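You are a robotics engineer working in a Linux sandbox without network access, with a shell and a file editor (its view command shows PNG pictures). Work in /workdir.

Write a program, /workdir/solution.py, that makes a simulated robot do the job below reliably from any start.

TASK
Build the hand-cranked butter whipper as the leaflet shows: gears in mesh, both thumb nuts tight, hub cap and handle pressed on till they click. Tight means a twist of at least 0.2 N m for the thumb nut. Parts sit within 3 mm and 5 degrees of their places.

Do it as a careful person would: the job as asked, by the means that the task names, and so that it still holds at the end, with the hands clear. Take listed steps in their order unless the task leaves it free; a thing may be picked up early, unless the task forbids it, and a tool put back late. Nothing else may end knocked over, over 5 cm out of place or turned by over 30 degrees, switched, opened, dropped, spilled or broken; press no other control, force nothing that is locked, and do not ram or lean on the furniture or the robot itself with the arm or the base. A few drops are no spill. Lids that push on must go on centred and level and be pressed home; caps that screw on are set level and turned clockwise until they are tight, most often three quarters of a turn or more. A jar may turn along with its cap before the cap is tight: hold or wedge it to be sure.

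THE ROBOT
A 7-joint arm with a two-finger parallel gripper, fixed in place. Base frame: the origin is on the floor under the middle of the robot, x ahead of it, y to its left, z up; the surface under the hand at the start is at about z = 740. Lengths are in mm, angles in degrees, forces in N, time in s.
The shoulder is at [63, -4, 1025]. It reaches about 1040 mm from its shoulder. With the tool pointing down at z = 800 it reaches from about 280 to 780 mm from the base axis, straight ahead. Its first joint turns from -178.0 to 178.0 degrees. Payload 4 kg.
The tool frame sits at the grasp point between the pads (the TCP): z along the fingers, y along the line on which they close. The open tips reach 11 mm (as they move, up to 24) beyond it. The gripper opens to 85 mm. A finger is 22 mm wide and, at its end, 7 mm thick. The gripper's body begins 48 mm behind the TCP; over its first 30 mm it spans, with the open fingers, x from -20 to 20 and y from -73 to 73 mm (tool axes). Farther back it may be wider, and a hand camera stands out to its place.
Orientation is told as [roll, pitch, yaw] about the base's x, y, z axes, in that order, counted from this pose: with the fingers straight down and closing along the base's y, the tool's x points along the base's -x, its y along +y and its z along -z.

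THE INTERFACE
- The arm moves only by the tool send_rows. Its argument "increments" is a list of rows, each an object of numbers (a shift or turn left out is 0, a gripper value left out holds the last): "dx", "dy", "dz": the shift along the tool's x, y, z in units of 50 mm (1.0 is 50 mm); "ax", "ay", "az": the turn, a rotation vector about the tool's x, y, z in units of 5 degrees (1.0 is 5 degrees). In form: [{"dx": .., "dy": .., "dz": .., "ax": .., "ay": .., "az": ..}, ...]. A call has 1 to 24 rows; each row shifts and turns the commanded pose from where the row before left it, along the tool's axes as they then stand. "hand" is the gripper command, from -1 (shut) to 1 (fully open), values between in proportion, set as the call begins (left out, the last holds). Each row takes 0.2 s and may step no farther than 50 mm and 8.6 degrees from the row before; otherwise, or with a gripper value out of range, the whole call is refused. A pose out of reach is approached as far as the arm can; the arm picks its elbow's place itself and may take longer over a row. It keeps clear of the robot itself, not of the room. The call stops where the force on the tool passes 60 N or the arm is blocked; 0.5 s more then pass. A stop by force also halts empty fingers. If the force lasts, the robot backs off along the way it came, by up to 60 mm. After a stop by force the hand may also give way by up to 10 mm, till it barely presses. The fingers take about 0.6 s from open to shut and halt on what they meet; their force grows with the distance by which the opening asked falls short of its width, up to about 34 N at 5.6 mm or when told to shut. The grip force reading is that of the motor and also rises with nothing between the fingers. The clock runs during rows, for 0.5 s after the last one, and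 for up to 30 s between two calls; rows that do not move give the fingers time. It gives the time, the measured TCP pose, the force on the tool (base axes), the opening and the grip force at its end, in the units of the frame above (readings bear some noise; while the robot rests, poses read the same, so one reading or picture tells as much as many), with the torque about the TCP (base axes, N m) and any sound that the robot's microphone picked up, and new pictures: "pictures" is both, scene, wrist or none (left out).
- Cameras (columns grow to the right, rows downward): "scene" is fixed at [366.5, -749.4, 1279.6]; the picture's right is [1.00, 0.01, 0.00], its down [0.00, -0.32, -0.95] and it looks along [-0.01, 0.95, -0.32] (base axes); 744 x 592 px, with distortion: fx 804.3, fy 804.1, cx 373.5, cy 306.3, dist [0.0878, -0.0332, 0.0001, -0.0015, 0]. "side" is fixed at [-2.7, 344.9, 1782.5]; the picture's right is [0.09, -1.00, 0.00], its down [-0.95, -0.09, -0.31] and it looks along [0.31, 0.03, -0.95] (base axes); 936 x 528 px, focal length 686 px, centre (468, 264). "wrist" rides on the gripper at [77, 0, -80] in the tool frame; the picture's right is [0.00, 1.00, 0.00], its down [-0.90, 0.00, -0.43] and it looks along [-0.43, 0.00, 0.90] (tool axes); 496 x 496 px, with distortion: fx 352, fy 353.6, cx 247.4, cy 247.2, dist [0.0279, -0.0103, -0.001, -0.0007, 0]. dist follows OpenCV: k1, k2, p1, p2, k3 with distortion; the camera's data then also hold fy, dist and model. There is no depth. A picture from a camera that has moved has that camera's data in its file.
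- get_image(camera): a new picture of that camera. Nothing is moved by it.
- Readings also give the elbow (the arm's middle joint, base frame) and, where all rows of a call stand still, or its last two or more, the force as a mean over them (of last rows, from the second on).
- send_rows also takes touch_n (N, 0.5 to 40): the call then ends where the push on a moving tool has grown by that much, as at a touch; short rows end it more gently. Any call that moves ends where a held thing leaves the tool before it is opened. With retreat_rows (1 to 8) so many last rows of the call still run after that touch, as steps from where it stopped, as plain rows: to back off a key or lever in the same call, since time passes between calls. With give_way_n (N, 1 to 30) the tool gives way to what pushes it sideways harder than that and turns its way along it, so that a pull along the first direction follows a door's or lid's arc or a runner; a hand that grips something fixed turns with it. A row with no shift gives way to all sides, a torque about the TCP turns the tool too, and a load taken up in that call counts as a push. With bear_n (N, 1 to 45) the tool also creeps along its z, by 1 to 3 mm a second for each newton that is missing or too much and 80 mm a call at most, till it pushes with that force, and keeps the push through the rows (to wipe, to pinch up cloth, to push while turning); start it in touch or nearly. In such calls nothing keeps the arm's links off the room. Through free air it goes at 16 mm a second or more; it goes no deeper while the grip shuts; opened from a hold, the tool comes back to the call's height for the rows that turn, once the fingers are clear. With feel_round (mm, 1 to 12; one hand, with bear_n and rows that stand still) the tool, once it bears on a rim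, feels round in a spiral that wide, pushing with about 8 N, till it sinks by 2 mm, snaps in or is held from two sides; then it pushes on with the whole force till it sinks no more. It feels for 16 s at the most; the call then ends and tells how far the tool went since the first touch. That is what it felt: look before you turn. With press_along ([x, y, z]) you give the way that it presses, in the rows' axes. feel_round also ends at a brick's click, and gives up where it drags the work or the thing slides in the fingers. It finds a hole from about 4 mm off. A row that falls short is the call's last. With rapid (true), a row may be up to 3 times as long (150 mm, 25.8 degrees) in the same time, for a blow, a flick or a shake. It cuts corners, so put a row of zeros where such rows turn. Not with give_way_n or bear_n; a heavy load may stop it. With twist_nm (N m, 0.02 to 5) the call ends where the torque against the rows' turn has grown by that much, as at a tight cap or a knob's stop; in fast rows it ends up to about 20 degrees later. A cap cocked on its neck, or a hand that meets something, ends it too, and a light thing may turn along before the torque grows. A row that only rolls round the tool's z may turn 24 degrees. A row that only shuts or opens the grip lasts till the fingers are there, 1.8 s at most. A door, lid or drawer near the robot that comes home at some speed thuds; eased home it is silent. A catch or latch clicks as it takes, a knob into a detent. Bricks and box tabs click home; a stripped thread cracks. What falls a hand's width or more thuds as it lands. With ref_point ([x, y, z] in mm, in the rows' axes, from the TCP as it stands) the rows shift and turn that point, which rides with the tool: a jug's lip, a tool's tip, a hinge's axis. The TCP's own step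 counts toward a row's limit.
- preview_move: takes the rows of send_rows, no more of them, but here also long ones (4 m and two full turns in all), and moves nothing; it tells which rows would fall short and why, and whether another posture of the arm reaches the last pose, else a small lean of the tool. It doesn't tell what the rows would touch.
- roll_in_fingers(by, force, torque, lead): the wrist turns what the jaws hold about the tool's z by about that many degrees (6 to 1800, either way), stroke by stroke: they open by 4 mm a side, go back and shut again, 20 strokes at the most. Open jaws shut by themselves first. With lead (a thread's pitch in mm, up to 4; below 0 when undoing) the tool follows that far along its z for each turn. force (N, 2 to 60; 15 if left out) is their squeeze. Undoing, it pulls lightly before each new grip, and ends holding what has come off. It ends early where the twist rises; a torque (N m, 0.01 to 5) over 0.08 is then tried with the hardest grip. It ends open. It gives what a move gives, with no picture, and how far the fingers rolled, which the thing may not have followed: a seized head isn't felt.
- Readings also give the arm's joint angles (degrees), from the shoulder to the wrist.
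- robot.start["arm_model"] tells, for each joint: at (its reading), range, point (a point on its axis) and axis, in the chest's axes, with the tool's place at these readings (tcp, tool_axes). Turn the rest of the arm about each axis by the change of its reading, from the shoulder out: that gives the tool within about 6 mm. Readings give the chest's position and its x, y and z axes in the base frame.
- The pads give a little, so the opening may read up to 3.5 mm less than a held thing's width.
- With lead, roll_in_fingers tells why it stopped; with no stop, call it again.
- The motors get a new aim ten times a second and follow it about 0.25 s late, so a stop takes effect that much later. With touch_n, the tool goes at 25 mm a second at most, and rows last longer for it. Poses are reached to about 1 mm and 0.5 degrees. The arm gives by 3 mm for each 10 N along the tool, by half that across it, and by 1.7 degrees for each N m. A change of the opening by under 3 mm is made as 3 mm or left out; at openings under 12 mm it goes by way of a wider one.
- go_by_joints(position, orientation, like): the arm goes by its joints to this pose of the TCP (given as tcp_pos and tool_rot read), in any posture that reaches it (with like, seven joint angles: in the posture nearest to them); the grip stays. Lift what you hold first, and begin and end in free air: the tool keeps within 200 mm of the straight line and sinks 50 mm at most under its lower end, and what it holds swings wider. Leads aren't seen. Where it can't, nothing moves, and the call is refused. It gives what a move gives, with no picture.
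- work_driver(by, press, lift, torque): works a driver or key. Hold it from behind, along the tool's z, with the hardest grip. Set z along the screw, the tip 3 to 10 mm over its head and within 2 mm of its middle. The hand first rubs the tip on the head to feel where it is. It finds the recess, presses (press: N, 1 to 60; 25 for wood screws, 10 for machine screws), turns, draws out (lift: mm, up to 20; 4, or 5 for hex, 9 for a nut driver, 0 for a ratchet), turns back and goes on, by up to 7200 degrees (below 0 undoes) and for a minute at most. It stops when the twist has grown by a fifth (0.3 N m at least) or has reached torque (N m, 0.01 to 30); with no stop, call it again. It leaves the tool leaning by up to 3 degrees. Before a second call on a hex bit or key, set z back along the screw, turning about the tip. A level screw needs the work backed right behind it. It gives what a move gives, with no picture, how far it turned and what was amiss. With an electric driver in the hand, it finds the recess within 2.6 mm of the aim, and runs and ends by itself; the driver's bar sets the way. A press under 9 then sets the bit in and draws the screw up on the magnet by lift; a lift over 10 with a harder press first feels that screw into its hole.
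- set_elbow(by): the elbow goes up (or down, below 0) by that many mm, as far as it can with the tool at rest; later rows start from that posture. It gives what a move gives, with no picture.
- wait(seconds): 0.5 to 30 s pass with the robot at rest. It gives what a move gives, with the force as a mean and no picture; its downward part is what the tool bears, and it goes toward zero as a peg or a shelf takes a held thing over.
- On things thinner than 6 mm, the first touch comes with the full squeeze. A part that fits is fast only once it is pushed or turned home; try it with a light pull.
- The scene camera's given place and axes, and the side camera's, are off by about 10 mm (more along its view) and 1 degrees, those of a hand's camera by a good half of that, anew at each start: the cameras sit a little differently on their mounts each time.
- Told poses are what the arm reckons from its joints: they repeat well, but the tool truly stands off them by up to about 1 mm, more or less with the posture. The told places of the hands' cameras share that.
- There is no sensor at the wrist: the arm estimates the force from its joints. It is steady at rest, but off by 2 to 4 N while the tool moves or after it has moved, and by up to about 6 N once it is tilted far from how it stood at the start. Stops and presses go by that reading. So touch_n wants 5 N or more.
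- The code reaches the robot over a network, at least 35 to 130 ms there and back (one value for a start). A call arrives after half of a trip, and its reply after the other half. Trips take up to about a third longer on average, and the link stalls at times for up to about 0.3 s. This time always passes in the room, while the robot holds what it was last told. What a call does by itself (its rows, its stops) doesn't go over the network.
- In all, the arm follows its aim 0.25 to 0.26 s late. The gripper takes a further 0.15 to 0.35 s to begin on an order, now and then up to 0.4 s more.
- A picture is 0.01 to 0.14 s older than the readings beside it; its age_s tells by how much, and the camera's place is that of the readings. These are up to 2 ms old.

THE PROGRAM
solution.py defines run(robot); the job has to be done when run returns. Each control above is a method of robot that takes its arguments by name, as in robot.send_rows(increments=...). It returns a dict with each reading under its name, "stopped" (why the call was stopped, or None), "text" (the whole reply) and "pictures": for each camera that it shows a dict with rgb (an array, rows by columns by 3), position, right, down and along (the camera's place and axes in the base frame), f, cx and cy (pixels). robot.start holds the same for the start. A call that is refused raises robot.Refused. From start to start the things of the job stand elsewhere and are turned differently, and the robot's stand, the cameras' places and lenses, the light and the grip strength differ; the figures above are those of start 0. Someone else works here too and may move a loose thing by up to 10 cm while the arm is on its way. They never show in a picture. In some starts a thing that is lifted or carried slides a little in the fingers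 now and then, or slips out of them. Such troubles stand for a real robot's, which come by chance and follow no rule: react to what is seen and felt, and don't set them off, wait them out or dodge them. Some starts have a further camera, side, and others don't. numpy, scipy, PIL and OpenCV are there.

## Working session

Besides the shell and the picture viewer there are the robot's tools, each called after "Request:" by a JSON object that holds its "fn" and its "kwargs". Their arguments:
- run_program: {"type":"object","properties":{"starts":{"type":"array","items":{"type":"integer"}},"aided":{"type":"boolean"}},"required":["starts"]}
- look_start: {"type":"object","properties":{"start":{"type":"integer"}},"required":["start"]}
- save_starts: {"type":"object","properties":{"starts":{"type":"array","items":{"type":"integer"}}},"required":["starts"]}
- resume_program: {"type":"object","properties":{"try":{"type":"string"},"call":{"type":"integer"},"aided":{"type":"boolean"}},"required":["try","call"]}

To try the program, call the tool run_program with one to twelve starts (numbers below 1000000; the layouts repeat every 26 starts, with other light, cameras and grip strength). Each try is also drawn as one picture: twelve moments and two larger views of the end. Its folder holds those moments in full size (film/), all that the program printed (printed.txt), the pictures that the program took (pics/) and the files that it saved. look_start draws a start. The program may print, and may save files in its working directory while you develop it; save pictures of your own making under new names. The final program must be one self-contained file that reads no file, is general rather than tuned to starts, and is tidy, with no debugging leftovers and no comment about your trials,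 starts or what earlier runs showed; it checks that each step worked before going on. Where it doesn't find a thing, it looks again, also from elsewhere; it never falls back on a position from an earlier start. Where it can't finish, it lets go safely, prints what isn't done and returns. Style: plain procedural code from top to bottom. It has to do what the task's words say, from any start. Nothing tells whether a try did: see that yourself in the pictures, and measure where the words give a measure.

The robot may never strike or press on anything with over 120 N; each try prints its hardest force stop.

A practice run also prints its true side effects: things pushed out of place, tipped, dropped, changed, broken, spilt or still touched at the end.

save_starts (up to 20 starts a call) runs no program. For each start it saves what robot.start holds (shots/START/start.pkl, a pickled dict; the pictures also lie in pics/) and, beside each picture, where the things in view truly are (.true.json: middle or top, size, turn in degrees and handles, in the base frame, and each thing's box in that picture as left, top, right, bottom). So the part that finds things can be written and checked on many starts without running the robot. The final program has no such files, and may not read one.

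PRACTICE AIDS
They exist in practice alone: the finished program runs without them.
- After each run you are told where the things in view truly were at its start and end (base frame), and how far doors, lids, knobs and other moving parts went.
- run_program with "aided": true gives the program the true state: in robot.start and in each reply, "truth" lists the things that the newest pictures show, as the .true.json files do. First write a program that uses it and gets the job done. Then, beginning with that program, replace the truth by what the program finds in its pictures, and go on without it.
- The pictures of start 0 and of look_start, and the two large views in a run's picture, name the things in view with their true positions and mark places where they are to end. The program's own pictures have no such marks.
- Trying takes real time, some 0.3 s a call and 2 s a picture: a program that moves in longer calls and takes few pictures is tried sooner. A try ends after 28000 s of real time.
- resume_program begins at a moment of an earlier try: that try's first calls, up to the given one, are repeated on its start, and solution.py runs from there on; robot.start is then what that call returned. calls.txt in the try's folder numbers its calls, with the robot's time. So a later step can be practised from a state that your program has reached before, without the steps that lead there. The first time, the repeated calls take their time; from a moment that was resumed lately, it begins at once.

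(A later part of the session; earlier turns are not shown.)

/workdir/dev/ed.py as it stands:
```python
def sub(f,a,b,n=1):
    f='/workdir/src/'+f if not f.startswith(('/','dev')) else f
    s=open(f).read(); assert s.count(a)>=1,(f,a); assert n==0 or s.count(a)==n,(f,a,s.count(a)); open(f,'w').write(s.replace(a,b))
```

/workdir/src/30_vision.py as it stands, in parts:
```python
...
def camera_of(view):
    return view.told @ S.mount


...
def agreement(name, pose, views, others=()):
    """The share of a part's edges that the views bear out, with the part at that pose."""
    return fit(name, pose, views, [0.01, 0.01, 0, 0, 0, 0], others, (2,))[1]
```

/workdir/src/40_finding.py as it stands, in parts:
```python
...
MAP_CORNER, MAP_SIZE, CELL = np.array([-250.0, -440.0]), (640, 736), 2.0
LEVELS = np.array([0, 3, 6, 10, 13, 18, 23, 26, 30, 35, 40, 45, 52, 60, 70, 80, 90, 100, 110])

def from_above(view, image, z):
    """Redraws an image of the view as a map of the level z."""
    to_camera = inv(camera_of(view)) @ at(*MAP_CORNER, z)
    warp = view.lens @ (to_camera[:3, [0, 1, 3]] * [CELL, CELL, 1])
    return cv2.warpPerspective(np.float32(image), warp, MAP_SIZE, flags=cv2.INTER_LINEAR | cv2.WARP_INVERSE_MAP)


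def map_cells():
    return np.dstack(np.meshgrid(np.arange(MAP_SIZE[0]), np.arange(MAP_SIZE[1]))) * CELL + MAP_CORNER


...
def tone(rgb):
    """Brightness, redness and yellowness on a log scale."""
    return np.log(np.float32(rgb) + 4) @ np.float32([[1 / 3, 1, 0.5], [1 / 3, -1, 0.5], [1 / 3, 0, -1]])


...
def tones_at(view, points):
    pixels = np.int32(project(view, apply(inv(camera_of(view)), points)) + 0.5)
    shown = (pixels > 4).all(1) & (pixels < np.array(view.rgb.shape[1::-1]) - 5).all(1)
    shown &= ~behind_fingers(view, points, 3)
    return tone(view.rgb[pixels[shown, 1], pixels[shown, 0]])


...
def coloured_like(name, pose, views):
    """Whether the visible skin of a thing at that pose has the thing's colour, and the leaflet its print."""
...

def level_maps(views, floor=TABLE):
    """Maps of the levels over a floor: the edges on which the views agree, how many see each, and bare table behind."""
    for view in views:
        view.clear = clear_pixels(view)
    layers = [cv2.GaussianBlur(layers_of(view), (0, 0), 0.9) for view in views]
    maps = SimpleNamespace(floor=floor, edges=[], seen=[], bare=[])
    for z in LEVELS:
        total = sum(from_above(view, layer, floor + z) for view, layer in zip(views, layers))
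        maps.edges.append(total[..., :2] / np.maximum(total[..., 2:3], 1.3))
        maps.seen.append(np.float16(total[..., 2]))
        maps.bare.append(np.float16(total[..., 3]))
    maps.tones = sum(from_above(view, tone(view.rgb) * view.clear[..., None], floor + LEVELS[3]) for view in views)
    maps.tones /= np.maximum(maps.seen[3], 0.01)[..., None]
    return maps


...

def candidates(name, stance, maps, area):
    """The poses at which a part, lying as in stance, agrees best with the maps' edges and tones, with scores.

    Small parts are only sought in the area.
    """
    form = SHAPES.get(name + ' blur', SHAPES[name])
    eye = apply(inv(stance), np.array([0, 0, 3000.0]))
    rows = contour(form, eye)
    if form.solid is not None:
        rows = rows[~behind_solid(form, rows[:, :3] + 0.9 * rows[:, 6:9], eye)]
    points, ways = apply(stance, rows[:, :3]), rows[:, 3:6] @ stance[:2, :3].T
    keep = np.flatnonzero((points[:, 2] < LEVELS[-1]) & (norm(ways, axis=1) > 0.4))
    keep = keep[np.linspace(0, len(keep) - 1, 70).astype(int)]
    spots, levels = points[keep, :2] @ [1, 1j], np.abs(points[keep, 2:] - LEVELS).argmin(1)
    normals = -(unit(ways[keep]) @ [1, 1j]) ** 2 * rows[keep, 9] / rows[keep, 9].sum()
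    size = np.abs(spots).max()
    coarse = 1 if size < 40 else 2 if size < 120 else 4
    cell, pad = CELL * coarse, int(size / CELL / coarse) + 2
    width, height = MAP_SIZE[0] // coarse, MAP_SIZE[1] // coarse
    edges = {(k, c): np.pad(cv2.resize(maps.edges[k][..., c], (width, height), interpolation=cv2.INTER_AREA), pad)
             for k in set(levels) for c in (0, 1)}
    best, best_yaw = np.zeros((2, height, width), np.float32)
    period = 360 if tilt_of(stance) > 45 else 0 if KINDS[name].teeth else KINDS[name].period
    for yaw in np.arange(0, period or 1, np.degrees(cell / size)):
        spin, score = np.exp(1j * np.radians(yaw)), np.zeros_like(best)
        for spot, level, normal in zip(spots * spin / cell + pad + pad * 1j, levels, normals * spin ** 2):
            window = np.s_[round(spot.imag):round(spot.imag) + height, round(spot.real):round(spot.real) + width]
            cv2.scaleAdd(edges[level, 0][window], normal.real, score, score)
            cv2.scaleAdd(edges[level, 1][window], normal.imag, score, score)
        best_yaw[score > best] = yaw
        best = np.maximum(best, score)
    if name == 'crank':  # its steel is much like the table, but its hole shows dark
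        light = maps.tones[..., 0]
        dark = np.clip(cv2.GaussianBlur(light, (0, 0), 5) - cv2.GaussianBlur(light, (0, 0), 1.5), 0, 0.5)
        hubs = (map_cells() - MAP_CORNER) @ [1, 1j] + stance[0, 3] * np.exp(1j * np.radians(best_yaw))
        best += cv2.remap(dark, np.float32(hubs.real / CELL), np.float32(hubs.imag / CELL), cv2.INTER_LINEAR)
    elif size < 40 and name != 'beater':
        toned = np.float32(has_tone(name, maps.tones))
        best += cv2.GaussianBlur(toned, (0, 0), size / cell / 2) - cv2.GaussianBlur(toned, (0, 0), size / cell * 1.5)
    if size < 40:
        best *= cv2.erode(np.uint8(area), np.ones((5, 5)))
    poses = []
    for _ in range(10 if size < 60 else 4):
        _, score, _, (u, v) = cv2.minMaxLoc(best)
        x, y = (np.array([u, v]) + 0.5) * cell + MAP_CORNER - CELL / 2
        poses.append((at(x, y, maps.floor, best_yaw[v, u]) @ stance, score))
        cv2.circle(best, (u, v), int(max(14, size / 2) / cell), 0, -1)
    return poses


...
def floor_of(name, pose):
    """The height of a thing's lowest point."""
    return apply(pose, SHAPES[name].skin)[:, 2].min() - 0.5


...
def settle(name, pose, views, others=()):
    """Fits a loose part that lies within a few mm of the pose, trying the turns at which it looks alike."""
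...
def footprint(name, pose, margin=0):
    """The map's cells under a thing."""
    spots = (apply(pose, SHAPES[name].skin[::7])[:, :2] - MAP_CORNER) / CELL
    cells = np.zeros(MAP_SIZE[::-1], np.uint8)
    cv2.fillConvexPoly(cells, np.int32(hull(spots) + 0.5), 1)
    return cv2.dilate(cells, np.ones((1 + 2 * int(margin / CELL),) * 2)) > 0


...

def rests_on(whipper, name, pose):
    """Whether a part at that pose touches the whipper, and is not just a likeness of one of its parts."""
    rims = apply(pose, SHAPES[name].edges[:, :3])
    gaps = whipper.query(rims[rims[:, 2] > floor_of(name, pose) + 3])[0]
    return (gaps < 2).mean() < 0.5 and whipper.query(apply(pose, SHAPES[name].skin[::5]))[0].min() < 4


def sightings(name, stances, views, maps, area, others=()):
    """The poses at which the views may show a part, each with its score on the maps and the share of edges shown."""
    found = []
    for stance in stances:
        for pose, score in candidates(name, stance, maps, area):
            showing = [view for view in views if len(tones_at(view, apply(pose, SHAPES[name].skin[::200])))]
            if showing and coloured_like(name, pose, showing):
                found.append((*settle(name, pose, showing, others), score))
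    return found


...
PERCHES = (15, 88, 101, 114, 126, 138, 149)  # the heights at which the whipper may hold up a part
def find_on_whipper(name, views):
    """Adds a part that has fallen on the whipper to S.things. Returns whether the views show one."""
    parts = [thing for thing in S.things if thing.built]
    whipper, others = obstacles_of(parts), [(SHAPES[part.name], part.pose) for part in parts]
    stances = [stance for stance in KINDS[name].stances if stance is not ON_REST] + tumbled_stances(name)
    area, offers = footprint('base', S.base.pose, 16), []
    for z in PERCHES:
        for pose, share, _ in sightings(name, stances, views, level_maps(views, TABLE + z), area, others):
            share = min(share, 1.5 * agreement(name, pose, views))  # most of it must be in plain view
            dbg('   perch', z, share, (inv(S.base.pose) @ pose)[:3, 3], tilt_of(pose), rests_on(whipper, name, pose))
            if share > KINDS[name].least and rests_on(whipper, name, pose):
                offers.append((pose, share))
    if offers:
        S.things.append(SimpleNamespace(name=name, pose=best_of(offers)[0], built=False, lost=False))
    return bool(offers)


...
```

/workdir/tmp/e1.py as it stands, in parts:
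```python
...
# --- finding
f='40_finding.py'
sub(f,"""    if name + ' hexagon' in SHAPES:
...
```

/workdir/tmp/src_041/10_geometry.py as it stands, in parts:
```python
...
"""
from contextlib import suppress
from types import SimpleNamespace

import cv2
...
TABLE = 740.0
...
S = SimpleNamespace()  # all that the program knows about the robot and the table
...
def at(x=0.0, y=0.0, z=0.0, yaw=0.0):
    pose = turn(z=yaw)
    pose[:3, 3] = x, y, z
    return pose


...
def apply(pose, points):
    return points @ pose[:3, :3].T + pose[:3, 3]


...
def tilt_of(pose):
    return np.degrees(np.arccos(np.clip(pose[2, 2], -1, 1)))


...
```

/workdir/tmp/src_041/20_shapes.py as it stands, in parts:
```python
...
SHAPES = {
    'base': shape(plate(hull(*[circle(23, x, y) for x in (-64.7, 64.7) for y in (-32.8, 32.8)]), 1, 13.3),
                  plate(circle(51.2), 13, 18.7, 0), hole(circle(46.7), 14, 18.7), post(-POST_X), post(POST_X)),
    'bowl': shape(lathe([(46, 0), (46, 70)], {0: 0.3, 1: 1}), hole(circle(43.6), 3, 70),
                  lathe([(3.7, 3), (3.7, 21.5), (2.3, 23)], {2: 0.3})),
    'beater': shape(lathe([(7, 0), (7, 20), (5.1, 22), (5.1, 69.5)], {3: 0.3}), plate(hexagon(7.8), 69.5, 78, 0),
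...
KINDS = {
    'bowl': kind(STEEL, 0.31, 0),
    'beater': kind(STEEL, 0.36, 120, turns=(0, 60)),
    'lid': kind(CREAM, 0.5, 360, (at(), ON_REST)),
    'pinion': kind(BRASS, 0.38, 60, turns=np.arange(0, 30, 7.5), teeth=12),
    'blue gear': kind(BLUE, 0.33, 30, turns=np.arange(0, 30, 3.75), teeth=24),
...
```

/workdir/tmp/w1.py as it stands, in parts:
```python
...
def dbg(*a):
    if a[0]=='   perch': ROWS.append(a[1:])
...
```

```bash
cd /workdir && cat dev/ed.py dev/lab.py tmp/w1.py tmp/w2.py tmp/t3.py tmp/t8.py; ls runs | tail -30; cat dev/wrap.py
```

```text
def sub(f,a,b,n=1):
    f='/workdir/src/'+f if not f.startswith(('/','dev')) else f
    s=open(f).read(); assert s.count(a)>=1,(f,a); assert n==0 or s.count(a)==n,(f,a,s.count(a)); open(f,'w').write(s.replace(a,b))
import sys,glob,pickle,time; sys.path.insert(0,'/workdir/dev')
for f in sorted(glob.glob('/workdir/src/*.py')): exec(compile(open(f).read(),f,'exec'))
from util import sheet,label
np.set_printoptions(precision=2,suppress=True,linewidth=170)
def mkview(d):
    p=dict(d); p['rgb']=cv2.imdecode(d['rgb'],1)
    v=view_of(dict(pictures={'wrist':p},tcp_pos=d['tcp_pos'],tool_rot=d['tool_rot'],finger_gap=d['finger_gap'])); v.tag=d.get('tag'); v.truth=d.get('truth'); v.raw=p['rgb']; return v
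def views(f):
    L=pickle.load(open(f,'rb'))
    if isinstance(L,dict): L=L['shots']
    return [mkview(d) for d in L]
def overlay(v,items,others=(),z=3,size=None,centre=None,fingers=False):
    im=cv2.resize(np.clip(255*(v.rgb/255)**0.8,0,255).astype(np.uint8),None,fx=z,fy=z,interpolation=cv2.INTER_CUBIC); allp=[]
    for form,pose in items:
        rows=visible_edges(v,SHAPES[form] if isinstance(form,str) else form,pose,others)
        px=project(v,apply(inv(camera_of(v))@pose,rows[:,:3])); allp.append(px)
        for p,w in zip(px,rows[:,9]): cv2.circle(im,tuple(np.round(((p+0.5)*z-0.5)*16).astype(int).tolist()),14,(0,255,255) if w>0.8 else (255,0,255),-1,cv2.LINE_AA,4)
    if fingers:
        u,w=np.meshgrid(np.arange(496),np.arange(496)); d=np.stack([(u-v.lens[0,2])/v.lens[0,0],(w-v.lens[1,2])/v.lens[1,1],u*0+1.],-1).reshape(-1,3)*400
        m=behind_fingers(v,apply(camera_of(v),d),0).reshape(496,496).astype(np.uint8)
        cv2.drawContours(im,cv2.findContours(cv2.resize(m,None,fx=z,fy=z),cv2.RETR_LIST,cv2.CHAIN_APPROX_NONE)[0],-1,(255,255,0),1)
    if size:
        allp=np.vstack(allp) if allp else np.zeros((0,2))
        c=(np.array(centre) if centre is not None else (allp.min(0)+allp.max(0))/2 if len(allp) else np.array([248,248]))*z
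        im=cv2.getRectSubPix(im,(size,size),(float(round(c[0]))-.5,float(round(c[1]))-.5))
    return im
S.tried_in_vain=[]
NAMES={'whipper base':'base','whipper bowl':'bowl','geared lid':'lid','bridge bar':'bar','wire beater':'beater','brass pinion':'pinion','blue double gear':'blue gear','red crank gear':'red gear','crank arm':'crank','black spacer sleeve':'sleeve','thumb nut':'nut','black hub cap':'cap','wooden crank handle':'handle','whipper leaflet':'leaflet'}
def true_pose(t):
    n=NAMES[t['name']]; c=t['centre']; z=c[2]-t['size'][2]/2
    if n=='handle' and t['tilt']>45: return at(c[0],c[1],c[2]-13,t['yaw'])@ON_SIDE
    if abs(z-740)<1: z=740
    P=at(c[0],c[1],z,t['yaw'])
    return P@at(-22) if n=='crank' else P@at(4,0) if n=='beater' else P
X0=nudge([1.7,-0.79,10.75,-0.61,-0.54,0.14])
def load_run(d):
    L=pickle.load(open(d+'/shots.pkl','rb')); V=[]
    for x in L:
        v=mkview(x); v.tool=x['tool']; v.mount=x['mount']; v.held=x['held']; v.things=x['things']; v.joints=x['joint angles']; V.append(v)
    return V
def truths(V):
    T=[]
    for v in V:
        for t in v.truth or []:
            if t['name'] in NAMES and not any(o['name']==t['name'] and o['centre']==t['centre'] for o in T): T.append(t)
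    return [(NAMES[t['name']],true_pose(t)@at(0,-90*(t['name']=='whipper leaflet'))) for t in T]
def dbg(*a): pass
S.shunned=[]
def calib(A):
    S.mount=np.eye(4); S.calibrated=False; S.things=[]; views=A[14:19]; base=spot_base(views)
    base = fit_mount(views, base, [6, 6, 6, 0.6, 0.6, 0.6, 8, 8, 0, 4], (16, 12, 10, 8, 6, 5))
    for used in (views, A[:19], A[:19]): base = fit_mount(used, base)
    S.calibrated=True
    return base,min(agreement('base', base, [view]) for view in views)
exec(open('/workdir/dev/lab.py').read())
INV={v:k for k,v in NAMES.items()}
def getv(L,k):
    v=mkview(L[k]); v.tool=L[k]['tool']; return v
ROWS=[]
def dbg(*a):
    if a[0]=='   perch': ROWS.append(a[1:])
for job in sys.argv[1:]:
    r,name,ks=job.split(':'); ks=eval(ks)
    L=pickle.load(open(f'runs/{r}/shots.pkl','rb'))
    vars(S).update(pickle.load(open(sorted(glob.glob(f'runs/{r}/state_*.pkl'),key=lambda f:int(f.split('_')[-1][:-4]))[0],'rb'))[1])
    S.things=[SimpleNamespace(name=a,pose=p,built=b,lost=False) for a,p,b in L[ks[-1]]['things']]; S.base=S.things[0]
    V=[getv(L,k) for k in ks]; ROWS.clear(); t0=time.time(); ok=find_on_whipper(name,V)
    T={(tuple(apply(inv(S.base.pose),np.array(t['centre'])).round().tolist()),t.get('tilt',0)) for v in V for t in v.truth or [] if t['name']==INV[name]}
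    print(job,ok,'truth',T,len(ROWS),f'{time.time()-t0:.0f}s')
    for z,s,p,t,rest in sorted(ROWS,key=lambda a:-a[1]*(1 if a[4] else .6))[:6]: print('    ',z,f'{s:.2f}',p.round(1),f'{t:.0f}',rest)
exec(open('/workdir/dev/lab.py').read())
r,k=sys.argv[1],int(sys.argv[2]); name=sys.argv[3]
L=pickle.load(open(f'runs/{r}/shots.pkl','rb'))
vars(S).update(pickle.load(open(sorted(glob.glob(f'runs/{r}/state_*.pkl'),key=lambda f:int(f.split('_')[-1][:-4]))[0],'rb'))[1])
S.things=[SimpleNamespace(name=a,pose=p,built=b,lost=False) for a,p,b in L[k]['things']]; S.base=S.things[0]; S.held=None
def dbg(*a): print(*a)
th=[t for t in S.things if t.name==name][-1]; S.aim=L[k]['tool']; S.free_spot=find_free_spot()
print('thing in base',(inv(S.base.pose)@th.pose@at(z=height_of(name)/2))[:3,3],(inv(S.base.pose)@th.pose)[:3,2],tilt_of(th.pose))
t0=time.time(); p=choose_grasp(th,None,25); print(p.cost,p.hemmed_in,f'{time.time()-t0:.0f}s')
def send(*a,**k): pass
def lower(*a): return 0
t0=time.time(); shove(th); print(f'{time.time()-t0:.0f}s')
exec(open('/workdir/dev/lab.py').read())
r=sys.argv[1]; L=pickle.load(open(f'runs/{r}/shots.pkl','rb')); ims=[]
for k in map(int,sys.argv[2:]):
    x=L[k]; v=mkview(x); v.tool=x['tool']; S.mount=x['mount']; S.calibrated=True
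    near=min([(n,p) for n,p,b in x['things'] if not b],key=lambda a:norm((a[1]-v.tool)[:3,3]-40*v.tool[:3,2]*0))
    if x['held']: near=(x['held'][0],v.tool@x['held'][1])
    ims.append(label(overlay(v,[near],z=1),f'{k} {near[0]}'))
while len(ims)%4: ims.append(ims[0]*0)
cv2.imwrite('tmp/a.jpg',np.vstack([np.hstack(ims[i:i+4]) for i in range(0,len(ims),4)])[:,:,::-1])
exec(open('/workdir/dev/lab.py').read())
import re
def getv(L,k):
    v=mkview(L[k]); v.tool=L[k]['tool']; return v
for r in sys.argv[1:]:
    L=pickle.load(open(f'runs/{r}/shots.pkl','rb'))
    vars(S).update(pickle.load(open(sorted(glob.glob(f'runs/{r}/state_*.pkl'),key=lambda f:int(f.split('_')[-1][:-4]))[0],'rb'))[1])
    S.things=[SimpleNamespace(name=a,pose=p,built=b,lost=False) for a,p,b in L[19]['things']]; S.base=S.things[0]
    map_the_rest(level_maps([getv(L,k) for k in range(14)]))
    for line_ in open(f'runs/{r}/log.txt'):
        m=re.match(r'(\d+) found again ([a-z ]+) \[([^\]]*)\]',line_)
        if not m: continue
        n,name,pos=int(m[1]),m[2],np.array(m[3].split(),float)
        k1=max(k for k,s in enumerate(L) if int(s['tag'][1:])<=n); k0=k1-2
        S.things=[SimpleNamespace(name=a,pose=p,built=b,lost=False) for a,p,b in L[k0]['things']]; S.base=S.things[0]; S.tried_in_vain=[]
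        V=[getv(L,k) for k in range(k0,k1+1)]; t0=time.time(); maps=level_maps(V)
        area=vacant(S.free_table)&(maps.seen[0]>1.5)
        left=find_things([name],V,maps,area,1.0,True)
        print(r,name,k0,pos,'=>','NOT FOUND, area %s'%area[cells_of(pos[None])] if left else ('d %.1f tilt %.0f'%(norm(S.things[-1].pose[:2,3]-pos[:2]),tilt_of(S.things[-1].pose))),[t.name for t in S.things if t.lost],f'{time.time()-t0:.0f}s',flush=True)
038_start153
038_start154
038_start155
038_start156
038_start157
039_start154
040_start160
040_start161
040_start162
040_start163
041_start219
041_start220
041_start227
041_start229
041_start230
041_start231
041_start232
041_start233
042_start300
042_start301
042_start302
042_start303
042_start304
042_start305
042_start306
042_start307
042_start308
042_start309
042_start310
042_start311


# ================================================================ DEV ONLY
import pickle, time, traceback
np.set_printoptions(precision=1, suppress=True, linewidth=170)
DEV = SimpleNamespace(shots=[], trace=[], n=0, truth=[], log=open('log.txt', 'w'), t0=time.time())
NAMES={'whipper base':'base','whipper bowl':'bowl','geared lid':'lid','bridge bar':'bar','wire beater':'beater','brass pinion':'pinion','blue double gear':'blue gear','red crank gear':'red gear','crank arm':'crank','black spacer sleeve':'sleeve','thumb nut':'nut','black hub cap':'cap','wooden crank handle':'handle','whipper leaflet':'leaflet'}
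def dbg(*a):
    print(DEV.n, *[round(float(x), 2) if isinstance(x, (float, np.floating)) else x for x in a], file=DEV.log, flush=True)
_note, _look, _run = note, look, run
def note(reply):
    DEV.n += 1
    if reply.get('truth'): DEV.truth = reply['truth']
    if reply.get('stopped') and "row's line" not in reply['stopped'] and 'torque grew' not in reply['stopped']: dbg('   STOPPED', reply['stopped'][:110])
    if 'out of reach' in reply['text']: dbg('   REACH', [l for l in reply['text'].split('\n') if 'reach' in l][0][:150], reply['tcp_pos'], reply['joint angles'])
    if reply.get('heard'): dbg('   heard', reply['heard'])
    DEV.trace.append({k: reply.get(k) for k in ('clock', 'tcp_pos', 'tool_rot', 'joint angles', 'contact_force', 'ft_torque', 'finger_gap', 'grasp_force', 'stopped')})
    _note(reply)
def look(poses=(), gap=None):
    v = _look(poses, gap); r = S.reply
    d = {k: r[k] for k in ('tcp_pos', 'tool_rot', 'finger_gap', 'joint angles')}; d.update(r['pictures']['wrist'])
    d.update(tag=f'c{DEV.n}', truth=r.get('truth'), tool=v.tool, mount=S.mount, held=(S.held.name, S.held.grip) if S.held else None,
             things=[(t.name, t.pose, t.built) for t in S.things])
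    d['rgb'] = cv2.imencode('.png', d['rgb'])[1]; DEV.shots.append(d); v.index = len(DEV.shots) - 1
    return v
def run(robot):
    DEV.n = -1
    try:
        _run(robot)
        if any(t.name == 'handle' and t.built for t in S.things): side_views()
    except Exception: print(traceback.format_exc()[-1500:])
    finally:
        pickle.dump(DEV.trace, open('trace.pkl', 'wb')); pickle.dump(DEV.shots, open('shots.pkl', 'wb')); print('calls', DEV.n, 'pics', len(DEV.shots), 'real', round(time.time() - DEV.t0), 'clock', S.reply['clock'])
_build = build
def build(step):
    k = [i for i, s in enumerate(ALL_STEPS) if s is step][0]
    state = {a: b for a, b in vars(S).items() if a not in ('robot', 'reply')}
    pickle.dump((k, state), open(f'state_{DEV.n}.pkl', 'wb')); dbg('==== STEP', k, step.name, 'clock', S.reply['clock'])
    _build(step)
ALL_STEPS = list(STEPS)
def side_views():
    c = built('crank').pose @ at(25, 0, 5); ob = obstacles_of(S.things); dbg('==== SIDE', len(DEV.shots))
    for side in (90, -90):
        P = [at(*c[:3, 3], yaw_of(c) + side + d) @ DOWN @ turn(y=lean) @ at(z=-75) for lean in (-35, -20) for d in (-20, 0, 20)]
        cost = lambda p: strain(p, 40) + crowding(ob, p, hand_points(85))
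        p = min(P, key=cost)
        if cost(p) < 100: look(route(p), 85)
    go_up()
```

```bash
cd /workdir && cp -r src tmp/src_042 && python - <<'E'
exec(open('dev/ed.py').read())
F='40_finding.py'
sub(F,'''def from_above(view, image, z):
    """Redraws an image of the view as a map of the level z."""
    to_camera = inv(camera_of(view)) @ at(*MAP_CORNER, z)
    warp = view.lens @ (to_camera[:3, [0, 1, 3]] * [CELL, CELL, 1])
    return cv2.warpPerspective(np.float32(image), warp, MAP_SIZE, flags=cv2.INTER_LINEAR | cv2.WARP_INVERSE_MAP)


def map_cells():
    return np.dstack(np.meshgrid(np.arange(MAP_SIZE[0]), np.arange(MAP_SIZE[1]))) * CELL + MAP_CORNER
''','''def from_above(view, image, z, corner=MAP_CORNER, size=MAP_SIZE):
    """Redraws an image of the view as a map of the level z."""
    to_camera = inv(camera_of(view)) @ at(*corner, z)
    warp = view.lens @ (to_camera[:3, [0, 1, 3]] * [CELL, CELL, 1])
    return cv2.warpPerspective(np.float32(image), warp, size, flags=cv2.INTER_LINEAR | cv2.WARP_INVERSE_MAP)


def map_cells():
    return np.dstack(np.meshgrid(np.arange(MAP_SIZE[0]), np.arange(MAP_SIZE[1]))) * CELL + MAP_CORNER
''')
sub(F,'''def level_maps(views, floor=TABLE):''','''def level_maps(views, floor=TABLE, corner=MAP_CORNER, size=MAP_SIZE):''')
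sub(F,'''    maps = SimpleNamespace(floor=floor, edges=[], seen=[], bare=[])
    for z in LEVELS:
        total = sum(from_above(view, layer, floor + z) for view, layer in zip(views, layers))''','''    maps = SimpleNamespace(floor=floor, corner=corner, size=size, edges=[], seen=[], bare=[])
    for z in LEVELS:
        total = sum(from_above(view, layer, floor + z, corner, size) for view, layer in zip(views, layers))''')
sub(F,'''    maps.tones = sum(from_above(view, tone(view.rgb) * view.clear[..., None], floor + LEVELS[3]) for view in views)
''','''    maps.tones = sum(from_above(view, tone(view.rgb) * view.clear[..., None], floor + LEVELS[3], corner, size)
                     for view in views)
''')
sub(F,'''def candidates(name, stance, maps, area):''','''def candidates(name, stance, maps, area=None):''')
sub(F,'''    Small parts are only sought in the area.''','''    Small parts are only sought in the area, if one is given.''')
sub(F,'''    width, height = MAP_SIZE[0] // coarse, MAP_SIZE[1] // coarse''','''    width, height = maps.size[0] // coarse, maps.size[1] // coarse''')
sub(F,'''        hubs = (map_cells() - MAP_CORNER) @ [1, 1j] + stance[0, 3] * np.exp(1j * np.radians(best_yaw))
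        best += cv2.remap(dark, np.float32(hubs.real / CELL), np.float32(hubs.imag / CELL), cv2.INTER_LINEAR)''',
'''        hubs = np.arange(width) + 1j * np.c_[:height] + stance[0, 3] / CELL * np.exp(1j * np.radians(best_yaw))
        best += cv2.remap(dark, np.float32(hubs.real), np.float32(hubs.imag), cv2.INTER_LINEAR)''')
sub(F,'''    if size < 40:
        best *=''','''    if size < 40 and area is not None:
        best *=''')
sub(F,'''(np.array([u, v]) + 0.5) * cell + MAP_CORNER - CELL / 2''','''(np.array([u, v]) + 0.5) * cell + maps.corner - CELL / 2''')
sub(F,'''def rests_on(whipper, name, pose):
    """Whether a part at that pose touches the whipper, and is not just a likeness of one of its parts."""
    rims = apply(pose, SHAPES[name].edges[:, :3])
    gaps = whipper.query(rims[rims[:, 2] > floor_of(name, pose) + 3])[0]
    return (gaps < 2).mean() < 0.5 and whipper.query(apply(pose, SHAPES[name].skin[::5]))[0].min() < 4


def sightings(name, stances, views, maps, area, others=()):
    """The poses at which the views may show a part, each with its score on the maps and the share of edges shown."""
    found = []
    for stance in stances:
        for pose, score in candidates(name, stance, maps, area):
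            showing = [view for view in views if len(tones_at(view, apply(pose, SHAPES[name].skin[::200])))]
            if showing and coloured_like(name, pose, showing):
                found.append((*settle(name, pose, showing, others), score))
    return found
''','''def rests_on(whipper, name, pose, slack):
    """Whether a part at that pose touches the whipper, and is not just a likeness of one of its parts."""
    rims = apply(pose, SHAPES[name].edges[:, :3])
    gaps = whipper.query(rims[rims[:, 2] > floor_of(name, pose) + 3], distance_upper_bound=3)[0]
    touches = whipper.query(apply(pose, SHAPES[name].skin[::11]), distance_upper_bound=slack)[0].min() < slack
    return touches and (gaps < 2).mean() < 0.5


def sightings(name, stances, views, maps, area):
    """The poses at which the views may show a part, each with the share of edges shown and its score on the maps."""
    found = []
    for stance in stances:
        for pose, score in candidates(name, stance, maps, area):
            showing = [view for view in views if len(tones_at(view, apply(pose, SHAPES[name].skin[::200])))]
            if showing and coloured_like(name, pose, showing):
                found.append((*settle(name, pose, showing), score))
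    return found
''')
sub(F,'''    area, offers = footprint('base', S.base.pose, 16), []
    for z in PERCHES:
        for pose, share, _ in sightings(name, stances, views, level_maps(views, TABLE + z), area, others):
            share = min(share, 1.5 * agreement(name, pose, views))  # most of it must be in plain view
            dbg('   perch', z, share, (inv(S.base.pose) @ pose)[:3, 3], tilt_of(pose), rests_on(whipper, name, pose))
            if share > KINDS[name].least and rests_on(whipper, name, pose):
                offers.append((pose, share))
''','''    stack, offers = [level_maps(views, TABLE + z, S.base.pose[:2, 3] - 80 * CELL, (160, 160)) for z in PERCHES], []
    for stance in stances:
        guesses = sorted([guess for maps in stack for guess in candidates(name, stance, maps)], key=lambda g: -g[1])
        likely = (pose for pose, _ in guesses if rests_on(whipper, name, pose, 9) and coloured_like(name, pose, views))
        for guess in islice(likely, 4):
            pose, share = settle(name, guess, views, others)
            share = min(share, 1.5 * agreement(name, pose, views))  # most of it must be in plain view
            dbg('   perch', guess[2, 3] - stance[2, 3] - TABLE, share, (inv(S.base.pose) @ pose)[:3, 3], tilt_of(pose), rests_on(whipper, name, pose, 4))
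            if share > KINDS[name].least and rests_on(whipper, name, pose, 4):
                offers.append((pose, share))
''')
sub('10_geometry.py','from contextlib import suppress\n','from contextlib import suppress\nfrom itertools import islice\n')
E
for r in 303 306 307 308 309 311 301 304; do echo == $r; grep -E "DROP|found again|TROUBLE" runs/042_start$r/log.txt | cut -c1-200; done; grep -n "w1.py" ~/.bash_history 2>/dev/null | tail
```

```text
== 303
153 DROP cap 13/17 from [ 68.5 -14.  174.7] tilt 0.08 shot 73 truth [(array([ 40.,  -4., 155.]), 6)]
153 TROUBLE cap it slipped out of the fingers
164 found again cap [311.3 454.6 889.2] tilt 6.16 from [303.5 469.2 914.3]
172 DROP cap 10/12 from [ 22.5   0.6 183.1] tilt 0.29 shot 85 truth [(array([ 24.,   2., 157.]), 2)]
172 TROUBLE cap it slipped out of the fingers
183 found again cap [304.9 469.  892.3] tilt 4.24 from [303.4 468.7 911.4]
209 DROP handle 23/39 from [131.3   1.7  63.9] tilt 30.72 shot 103 truth [(array([125.,   5.,  18.]), 1)]
209 TROUBLE handle it slipped out of the fingers
215 found again handle [376.5 396.1 740. ] tilt 0.0 from [370.9 399.3 803.7]
223 DROP handle 11/19 from [108.    1.9 175.1] tilt 1.17 shot 110 truth [(array([103.,   2.,  17.]), 0)]
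223 TROUBLE handle it slipped out of the fingers
229 found again handle [358.4 410.1 740. ] tilt 0.0 from [354.9 414.7 914.4]
== 306
130 DROP crank 15/17 from [ 21.5  -0.7 170.3] tilt 0.17 shot 67 truth [(array([ 48.,   4., 152.]), 18)]
130 TROUBLE crank it slipped out of the fingers
141 found again crank [405.7 503.8 884.8] tilt 18.3 from [404.7 503.4 911.5]
149 DROP crank 6/7 from [ 22.    0.2 179.1] tilt 0.13 shot 79 truth [(array([ 49.,  11., 150.]), 26)]
149 TROUBLE crank it slipped out of the fingers
== 307
28 DROP bowl 20/20 from [-0.1 -0.1 43.8] tilt 0.11 shot 22 truth [(array([-1., -0., 49.]), 0)]
28 TROUBLE bowl it slipped out of the fingers
39 found again bowl [599.4 275.8 754.1] tilt 0.21 from [600.  275.7 783.7]
47 DROP bowl 8/12 from [  0.    0.  127.9] tilt 0.21 shot 34 truth [(array([ 0., -0., 49.]), 0)]
47 TROUBLE bowl it slipped out of the fingers
58 found again bowl [599.8 275.3 754. ] tilt 0.37 from [600.1 275.2 825.7]
== 308
28 DROP bowl 15/25 from [-61.4  76.1 149.2] tilt 0.35 shot 22 truth [(array([-91., 101.,  35.]), 0)]
28 TROUBLE bowl it slipped out of the fingers
32 found again bowl [242.7 612.9 740.5] tilt 0.0 from [330.5 613.1 890.2]
40 DROP bowl 16/18 from [ 0.5 -0.3 85.7] tilt 0.22 shot 29 truth [(array([ 1., -0., 49.]), 0)]
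40 TROUBLE bowl it slipped out of the fingers
51 found again bowl [379.4 610.2 753.7] tilt 0.33 from [378.7 609.1 784.1]
63 TROUBLE beater it is no longer where it was
69 found again beater [134.2 582.3 739.9] tilt 0.0 from [185.6 561.7 739.7]
77 DROP beater 18/22 from [ -0.9   0.3 144.3] tilt 0.11 shot 51 truth [(array([-3.,  1., 60.]), 0)]
77 TROUBLE beater it slipped out of the fingers
88 found again beater [379.9 609.7 759.7] tilt 0.13 from [378.7 609.6 867.3]
96 DROP beater 4/6 from [-0.9 -0.  94.6] tilt 0.14 shot 63 truth [(array([-4.,  1., 60.]), 0)]
96 TROUBLE beater it slipped out of the fingers
107 found again beater [380.1 609.8 759.2] tilt 0.24 from [379.1 609.3 832.2]
126 DROP lid 16/18 from [ -0.7   0.3 146.5] tilt 0.24 shot 80 truth [(array([ -0.,  -0., 104.]), 0)]
126 TROUBLE lid it slipped out of the fingers
137 found again lid [379.5 609.8 824.2] tilt 0.09 from [379.3 609.8 887.6]
145 DROP lid 5/6 from [ -0.3   0.5 149. ] tilt 0.35 shot 92 truth [(array([  2.,  -0., 104.]), 0)]
145 TROUBLE lid it slipped out of the fingers
156 found again lid [380.2 609.7 824.3] tilt 0.12 from [379.1 609.2 888. ]
== 309
116 DROP bar 18/25 from [ 64.  -67.  151.7] tilt 1.13 shot 62 truth [(array([ 34., -75.,   3.]), 180)]
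116 TROUBLE bar it slipped out of the fingers
122 found again bar [436.8 423.1 741.1] tilt 1.71 from [434.2 449.6 912.3]
126 TROUBLE bar the fingers have no room round it
132 found again bar [436.6 423.1 740.2] tilt 0.62 from [436.8 423.1 741.1]
136 TROUBLE bar the fingers have no room round it
142 found again bar [436.8 423.1 739.7] tilt 1.57 from [436.6 423.1 740.2]
146 TROUBLE bar the fingers have no room round it
157 found again bar [437.8 420.8 740.3] tilt 3.32 from [436.8 423.1 739.7]
161 TROUBLE bar the fingers have no room round it
172 found again bar [438.6 419.7 739.8] tilt 3.27 from [437.8 420.8 740.3]
176 TROUBLE bar the fingers have no room round it
187 found again bar [438.7 419.8 739.9] tilt 2.96 from [438.6 419.7 739.8]
191 TROUBLE bar the fingers have no room round it
202 found again bar [438.3 420.  740.2] tilt 2.89 from [438.7 419.8 739.9]
206 TROUBLE bar the fingers have no room round it
217 found again bar [438.5 419.9 740.1] tilt 3.39 from [438.3 420.  740.2]
221 TROUBLE bar the fingers have no room round it
== 311
132 DROP nut 24/27 from [-46.2 -11.6 164.6] tilt 0.33 shot 67 truth [(array([  99., -111.,    6.]), 0), (array([-194.,  -12.,    6.]), 180)]
132 TROUBLE nut it slipped out of the fingers
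138 found again nut [289.3 682.8 739.6] tilt 0.0 from [392.2 610.6 904.8]
146 DROP nut 10/17 from [ 15.9 -54.5 125.5] tilt 0.45 shot 74 truth [(array([  45., -119.,   14.]), 90), (array([-194.,  -12.,    6.]), 180)]
146 TROUBLE nut it slipped out of the fingers
171 found again nut [405.9 454.5 753.3] tilt 90.0 from [413.5 538.6 885.6]
172 TROUBLE nut it stands the other way up
191 found again nut [661.8 371.9 753.1] tilt 90.0 from [661.6 370.4 759.7]
206 found again nut [209.9 625.4 739.9] tilt 0.0 from [210. 626. 752.]
231 found again nut [198.7 619.2 753. ] tilt 90.0 from [210.  618.6 753.7]
245 found again nut [656.7 377.8 753. ] tilt 90.0 from [661.6 370.4 753.7]
259 found again nut [210.2 618.  752.9] tilt 90.0 from [210.  618.6 753.7]
273 found again nut [659.8 372.7 753. ] tilt 90.0 from [661.6 370.4 753.7]
273 TROUBLE nut it does not stay upright
288 found again nut [212.1 618.9 753. ] tilt 90.0 from [210.  618.6 753.7]
302 found again nut [677.3 374.4 753.1] tilt 90.0 from [661.6 370.4 753.7]
317 found again nut [214.  618.5 752.9] tilt 90.0 from [210.  618.6 753.7]
331 found again nut [659.  374.8 753. ] tilt 90.0 from [661.6 370.4 753.7]
331 TROUBLE nut it does not stay upright
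346 found again nut [213.7 618.7 753. ] tilt 90.0 from [210.  618.6 753.7]
360 found again nut [660.5 372.3 753. ] tilt 90.0 from [661.6 370.4 753.7]
374 found again nut [210.1 619.2 752.9] tilt 90.0 from [210.  618.6 753.7]
388 found again nut [661.  371.5 753. ] tilt 90.0 from [661.6 370.4 753.7]
388 TROUBLE nut it does not stay upright
403 found again nut [212.7 617.1 752.9] tilt 90.0 from [210.  618.6 753.7]
417 found again nut [664.2 367.8 753. ] tilt 90.0 from [661.6 370.4 753.7]
431 found again nut [211.  617.4 753. ] tilt 90.0 from [210.  618.6 753.7]
445 found again nut [674.1 349.9 753. ] tilt 90.0 from [661.6 370.4 753.7]
445 TROUBLE nut it does not stay upright
460 found again nut [207.1 619.2 753. ] tilt 90.0 from [210.  618.6 753.7]
474 found again nut [676.9 375.5 753. ] tilt 90.0 from [661.6 370.4 753.7]
489 found again nut [213.3 618.1 753. ] tilt 90.0 from [210.  618.6 753.7]
503 found again nut [658.7 372.6 753. ] tilt 90.0 from [661.6 370.4 753.7]
503 TROUBLE nut it does not stay upright
518 found again nut [206.4 619.  753. ] tilt 90.0 from [210.  618.6 753.7]
532 found again nut [675.4 376.8 753. ] tilt 90.0 from [661.6 370.4 753.7]
547 found again nut [210.  618.9 753. ] tilt 90.0 from [210.  618.6 753.7]
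561 found again nut [675.8 376.9 753.1] tilt 90.0 from [661.6 370.4 753.7]
561 TROUBLE nut it does not stay upright
577 found again nut [212.6 619.2 753. ] tilt 90.0 from [210.  618.6 753.7]
610 found again nut [673.1 379.9 753. ] tilt 90.0 from [661.6 370.4 753.7]
626 found again nut [213.3 619.  753. ] tilt 90.0 from [210.  618.6 753.7]
659 found again nut [673.4 382.4 752.9] tilt 90.0 from [661.6 370.4 753.7]
659 TROUBLE nut it does not stay upright
675 found again nut [207.9 618.7 753.1] tilt 90.0 from [210.  618.6 753.7]
689 found again nut [662.2 368.8 753. ] tilt 90.0 from [661.6 370.4 753.7]
703 found again nut [212.7 619.1 752.9] tilt 90.0 from [210.  618.6 753.7]
717 found again nut [675.5 379.1 753.1] tilt 90.0 from [661.6 370.4 753.7]
717 TROUBLE nut it does not stay upright
733 found again nut [209.6 618.8 753.1] tilt 90.0 from [210.  618.6 753.7]
747 found again nut [659.1 372.7 753. ] tilt 90.0 from [661.6 370.4 753.7]
761 found again nut [213.4 617.8 753. ] tilt 90.0 from [210.  618.6 753.7]
775 found again nut [662.6 366.8 752.9] tilt 90.0 from [661.6 370.4 753.7]
775 TROUBLE nut it does not stay upright
== 301
49 DROP lid 23/29 from [-17.7  45.2 205.5] tilt 0.8 shot 32 truth [(array([-64., 135.,  25.]), 167)]
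49 TROUBLE lid it slipped out of the fingers
53 found again lid [224.1 546.  770. ] tilt 151.94 from [351.6 486.7 945.2]
58 TROUBLE lid the fingers did not close on it
66 TROUBLE lid the fingers did not close on it
74 TROUBLE lid the fingers did not close on it
82 TROUBLE lid the fingers did not close on it
90 TROUBLE lid the fingers did not close on it
94 TROUBLE lid it is no longer where it was
100 found again lid [227.8 543.6 770.2] tilt 151.62 from [223.2 546.1 769.5]
106 TROUBLE lid stopped in row 1: the held thing left the tool; the commanded pose is now the measured one
111 TROUBLE lid stopped in row 15: the force on the tool passed its limit at 60 N (the readings are from after the stop); the commanded pose is now the measured one
== 304
97 DROP sleeve 12/19 from [  5.   62.5 129.7] tilt 0.22 shot 52 truth [(array([-117.,   91.,    9.]), 90), (array([175., 218.,  13.]), 0)]
97 TROUBLE sleeve it slipped out of the fingers
136 found again sleeve [967.4 160.2 740. ] tilt 0.0 from [381.1 576.  869.5]
144 DROP sleeve 22/22 from [-68.   -0.6 148.6] tilt 0.19 shot 92 truth [(array([-125.,   89.,    9.]), 90), (array([-67.,   0., 103.]), 0)]
144 TROUBLE sleeve it slipped out of the fingers
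155 found again sleeve [400.9 620.  829.5] tilt 0.48 from [400.5 620.1 887.9]
168 TROUBLE sleeve it is no longer where it was
```

```bash
cd /workdir && (timeout 550 python tmp/w1.py "042_start303:cap:range(77,82)" "042_start303:cap:range(89,94)" "042_start306:crank:range(71,76)" "042_start306:crank:range(83,88)" "042_start308:bowl:range(33,38)" "042_start308:beater:range(55,60)" > tmp/o1.txt 2>&1 & timeout 550 python tmp/w1.py "042_start308:lid:range(84,89)" "042_start304:sleeve:range(96,101)" "042_start304:sleeve:range(56,61)" "042_start311:nut:range(78,83)" "042_start311:pinion:range(78,83)" "042_start311:blue gear:range(78,83)" "042_start311:red gear:range(78,83)" > tmp/o2.txt 2>&1; wait); cat tmp/o1.txt tmp/o2.txt
```

```text
042_start303:cap:range(77,82) True truth {((40.0, -4.0, 155.0), 6)} 10 7s
     149.0 0.61 [ 38.4  -4.4 149.2] 6 True
     149.0 0.48 [ 39.5  -4.8 160. ] 174 True
     138.0 0.33 [ 38.7  -4.4 151.2] 179 True
     138.0 0.30 [ 47.7  -7.  149.8] 86 True
     149.0 0.28 [ 32.   -5.6 156.6] 90 True
     114.0 0.28 [ 47.5  -6.7 128.1] 180 True
042_start303:cap:range(89,94) True truth {((24.0, 2.0, 157.0), 2)} 8 6s
     149.0 0.55 [ 23.2   0.8 152.3] 4 True
     149.0 0.45 [ 23.9   0.6 163.2] 177 True
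     138.0 0.34 [ 21.2   2.6 152.3] 176 True
     149.0 0.31 [ 29.4  -1.1 156.8] 85 True
     114.0 0.29 [ 25.9   0.2 127.3] 89 True
     138.0 0.27 [ 19.6   8.7 153.1] 89 True
042_start306:crank:range(71,76) True truth {((48.0, 4.0, 152.0), 18)} 4 6s
     149.0 0.64 [ 22.4   0.2 144.8] 18 True
     138.0 0.64 [ 22.4   0.2 144.8] 18 True
     138.0 0.18 [ 25.1   2.  142.4] 4 True
     149.0 0.17 [ 23.5   2.  144.6] 6 True
042_start306:crank:range(83,88) False truth {((49.0, 11.0, 150.0), 26)} 4 7s
     149.0 0.28 [ 25.9   2.6 144.6] 10 True
     138.0 0.28 [ 24.9   0.  138.2] 12 True
     149.0 0.19 [ 25.7   3.1 145.1] 9 True
     138.0 0.18 [ 26.8   4.  143.6] 2 True
042_start308:bowl:range(33,38) True truth {((1.0, -0.0, 49.0), 0)} 4 6s
     15.0 0.76 [ 0.5  0.2 13.7] 0 True
     15.0 0.13 [-14.2  10.5  14.6] 1 True
     15.0 0.12 [-16.2 -10.9  14. ] 1 True
     15.0 0.10 [19.6 11.9 15.7] 2 True
042_start308:beater:range(55,60) True truth {((-4.0, 1.0, 60.0), 0)} 12 13s
     15.0 0.67 [-0.  -0.2 19.7] 0 True
     15.0 0.27 [ 0.3  0.6 48.4] 119 True
     15.0 0.25 [-1.6 -1.4 47. ] 114 True
     15.0 0.24 [-1.8  1.1 48. ] 115 True
     15.0 0.23 [-3.3  1.5 44.4] 109 True
     15.0 0.23 [-0.8 -0.9 45.4] 121 True
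042_start308:lid:range(84,89) True truth {((1.0, 1.0, 104.0), 0)} 16 14s
     101.0 0.77 [ 0.4  0.9 84.2] 0 True
     88.0 0.77 [ 0.4  0.9 84.2] 0 True
     15.0 0.39 [-1.5  4.1 71.1] 151 True
     15.0 0.29 [-4.5 -0.5 57.9] 157 True
     88.0 0.23 [114.4 -14.7 118.9] 151 True
     88.0 0.19 [ -5.3   8.2 111.3] 147 True
042_start304:sleeve:range(96,101) True truth {((-126.0, 89.0, 9.0), 90), ((-67.0, 0.0, 103.0), 0)} 8 6s
     88.0 0.72 [-68.5  -0.5  89.5] 0 True
     101.0 0.71 [-68.5  -0.5  89.7] 0 True
     88.0 0.31 [-78.1 -14.8  93.3] 93 True
     101.0 0.29 [-69.6 -18.2 109. ] 91 True
     114.0 0.25 [-59.2 -18.7 120.9] 91 True
     114.0 0.19 [-58.7  -8.5 110.8] 5 True
042_start304:sleeve:range(56,61) False truth {((175.0, 218.0, 13.0), 0), ((-125.0, 89.0, 9.0), 90)} 1 4s
     15.0 0.05 [-89.3 -49.8  14.1] 2 True
042_start311:nut:range(78,83) False truth {((46.0, -118.0, 14.0), 90), ((-193.0, -13.0, 6.0), 180)} 12 9s
     88.0 0.21 [-34.5  29.6 102.7] 87 True
     101.0 0.20 [-15.8 -26.3 108.3] 86 True
     88.0 0.24 [-29.8  25.   78.1] 0 False
     88.0 0.13 [-30.2  24.  102.2] 178 True
     126.0 0.12 [ -6.7 -26.8 137.8] 179 True
     126.0 0.20 [ -6.1 -31.2 134. ] 91 False
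042_start311:pinion:range(78,83) True truth {((-0.0, -2.0, 95.0), 0)} 8 7s
     101.0 0.41 [-17.  -23.5 111.4] 85 True
     101.0 0.39 [-26.5  24.  112.9] 90 True
     114.0 0.34 [-12.8 -25.  116.2] 98 True
     88.0 0.20 [-26.8  21.8 105.4] 86 True
     114.0 0.09 [-18.2 -26.  115.7] 0 True
     88.0 0.14 [-29.6  24.9  80.5] 0 False
042_start311:blue gear:range(78,83) False truth {((4.0, 35.0, 102.0), 0)} 16 23s
     101.0 0.28 [ -0.6  37.2 122.5] 90 True
     88.0 0.24 [-12.6  39.5 114.4] 133 True
     101.0 0.22 [ -6.2  34.7 128.4] 133 True
     114.0 0.21 [  7.2  37.8 139.5] 133 True
     101.0 0.20 [ 3.8 40.1 97. ] 3 True
     88.0 0.20 [  7.9  44.1 115.2] 94 True
042_start311:red gear:range(78,83) False truth {((23.0, -1.0, 130.0), 0)} 8 11s
     88.0 0.31 [23.   2.  85.4] 2 True
     88.0 0.21 [ 24.4   3.9 120.3] 125 True
     88.0 0.19 [ 13.5  13.8 116.6] 117 True
     101.0 0.18 [ 26.3   0.9 130.1] 120 True
     101.0 0.26 [23.5 -3.4 98.9] 3 False
     101.0 0.14 [ 20.4   3.3 129.9] 120 True
```

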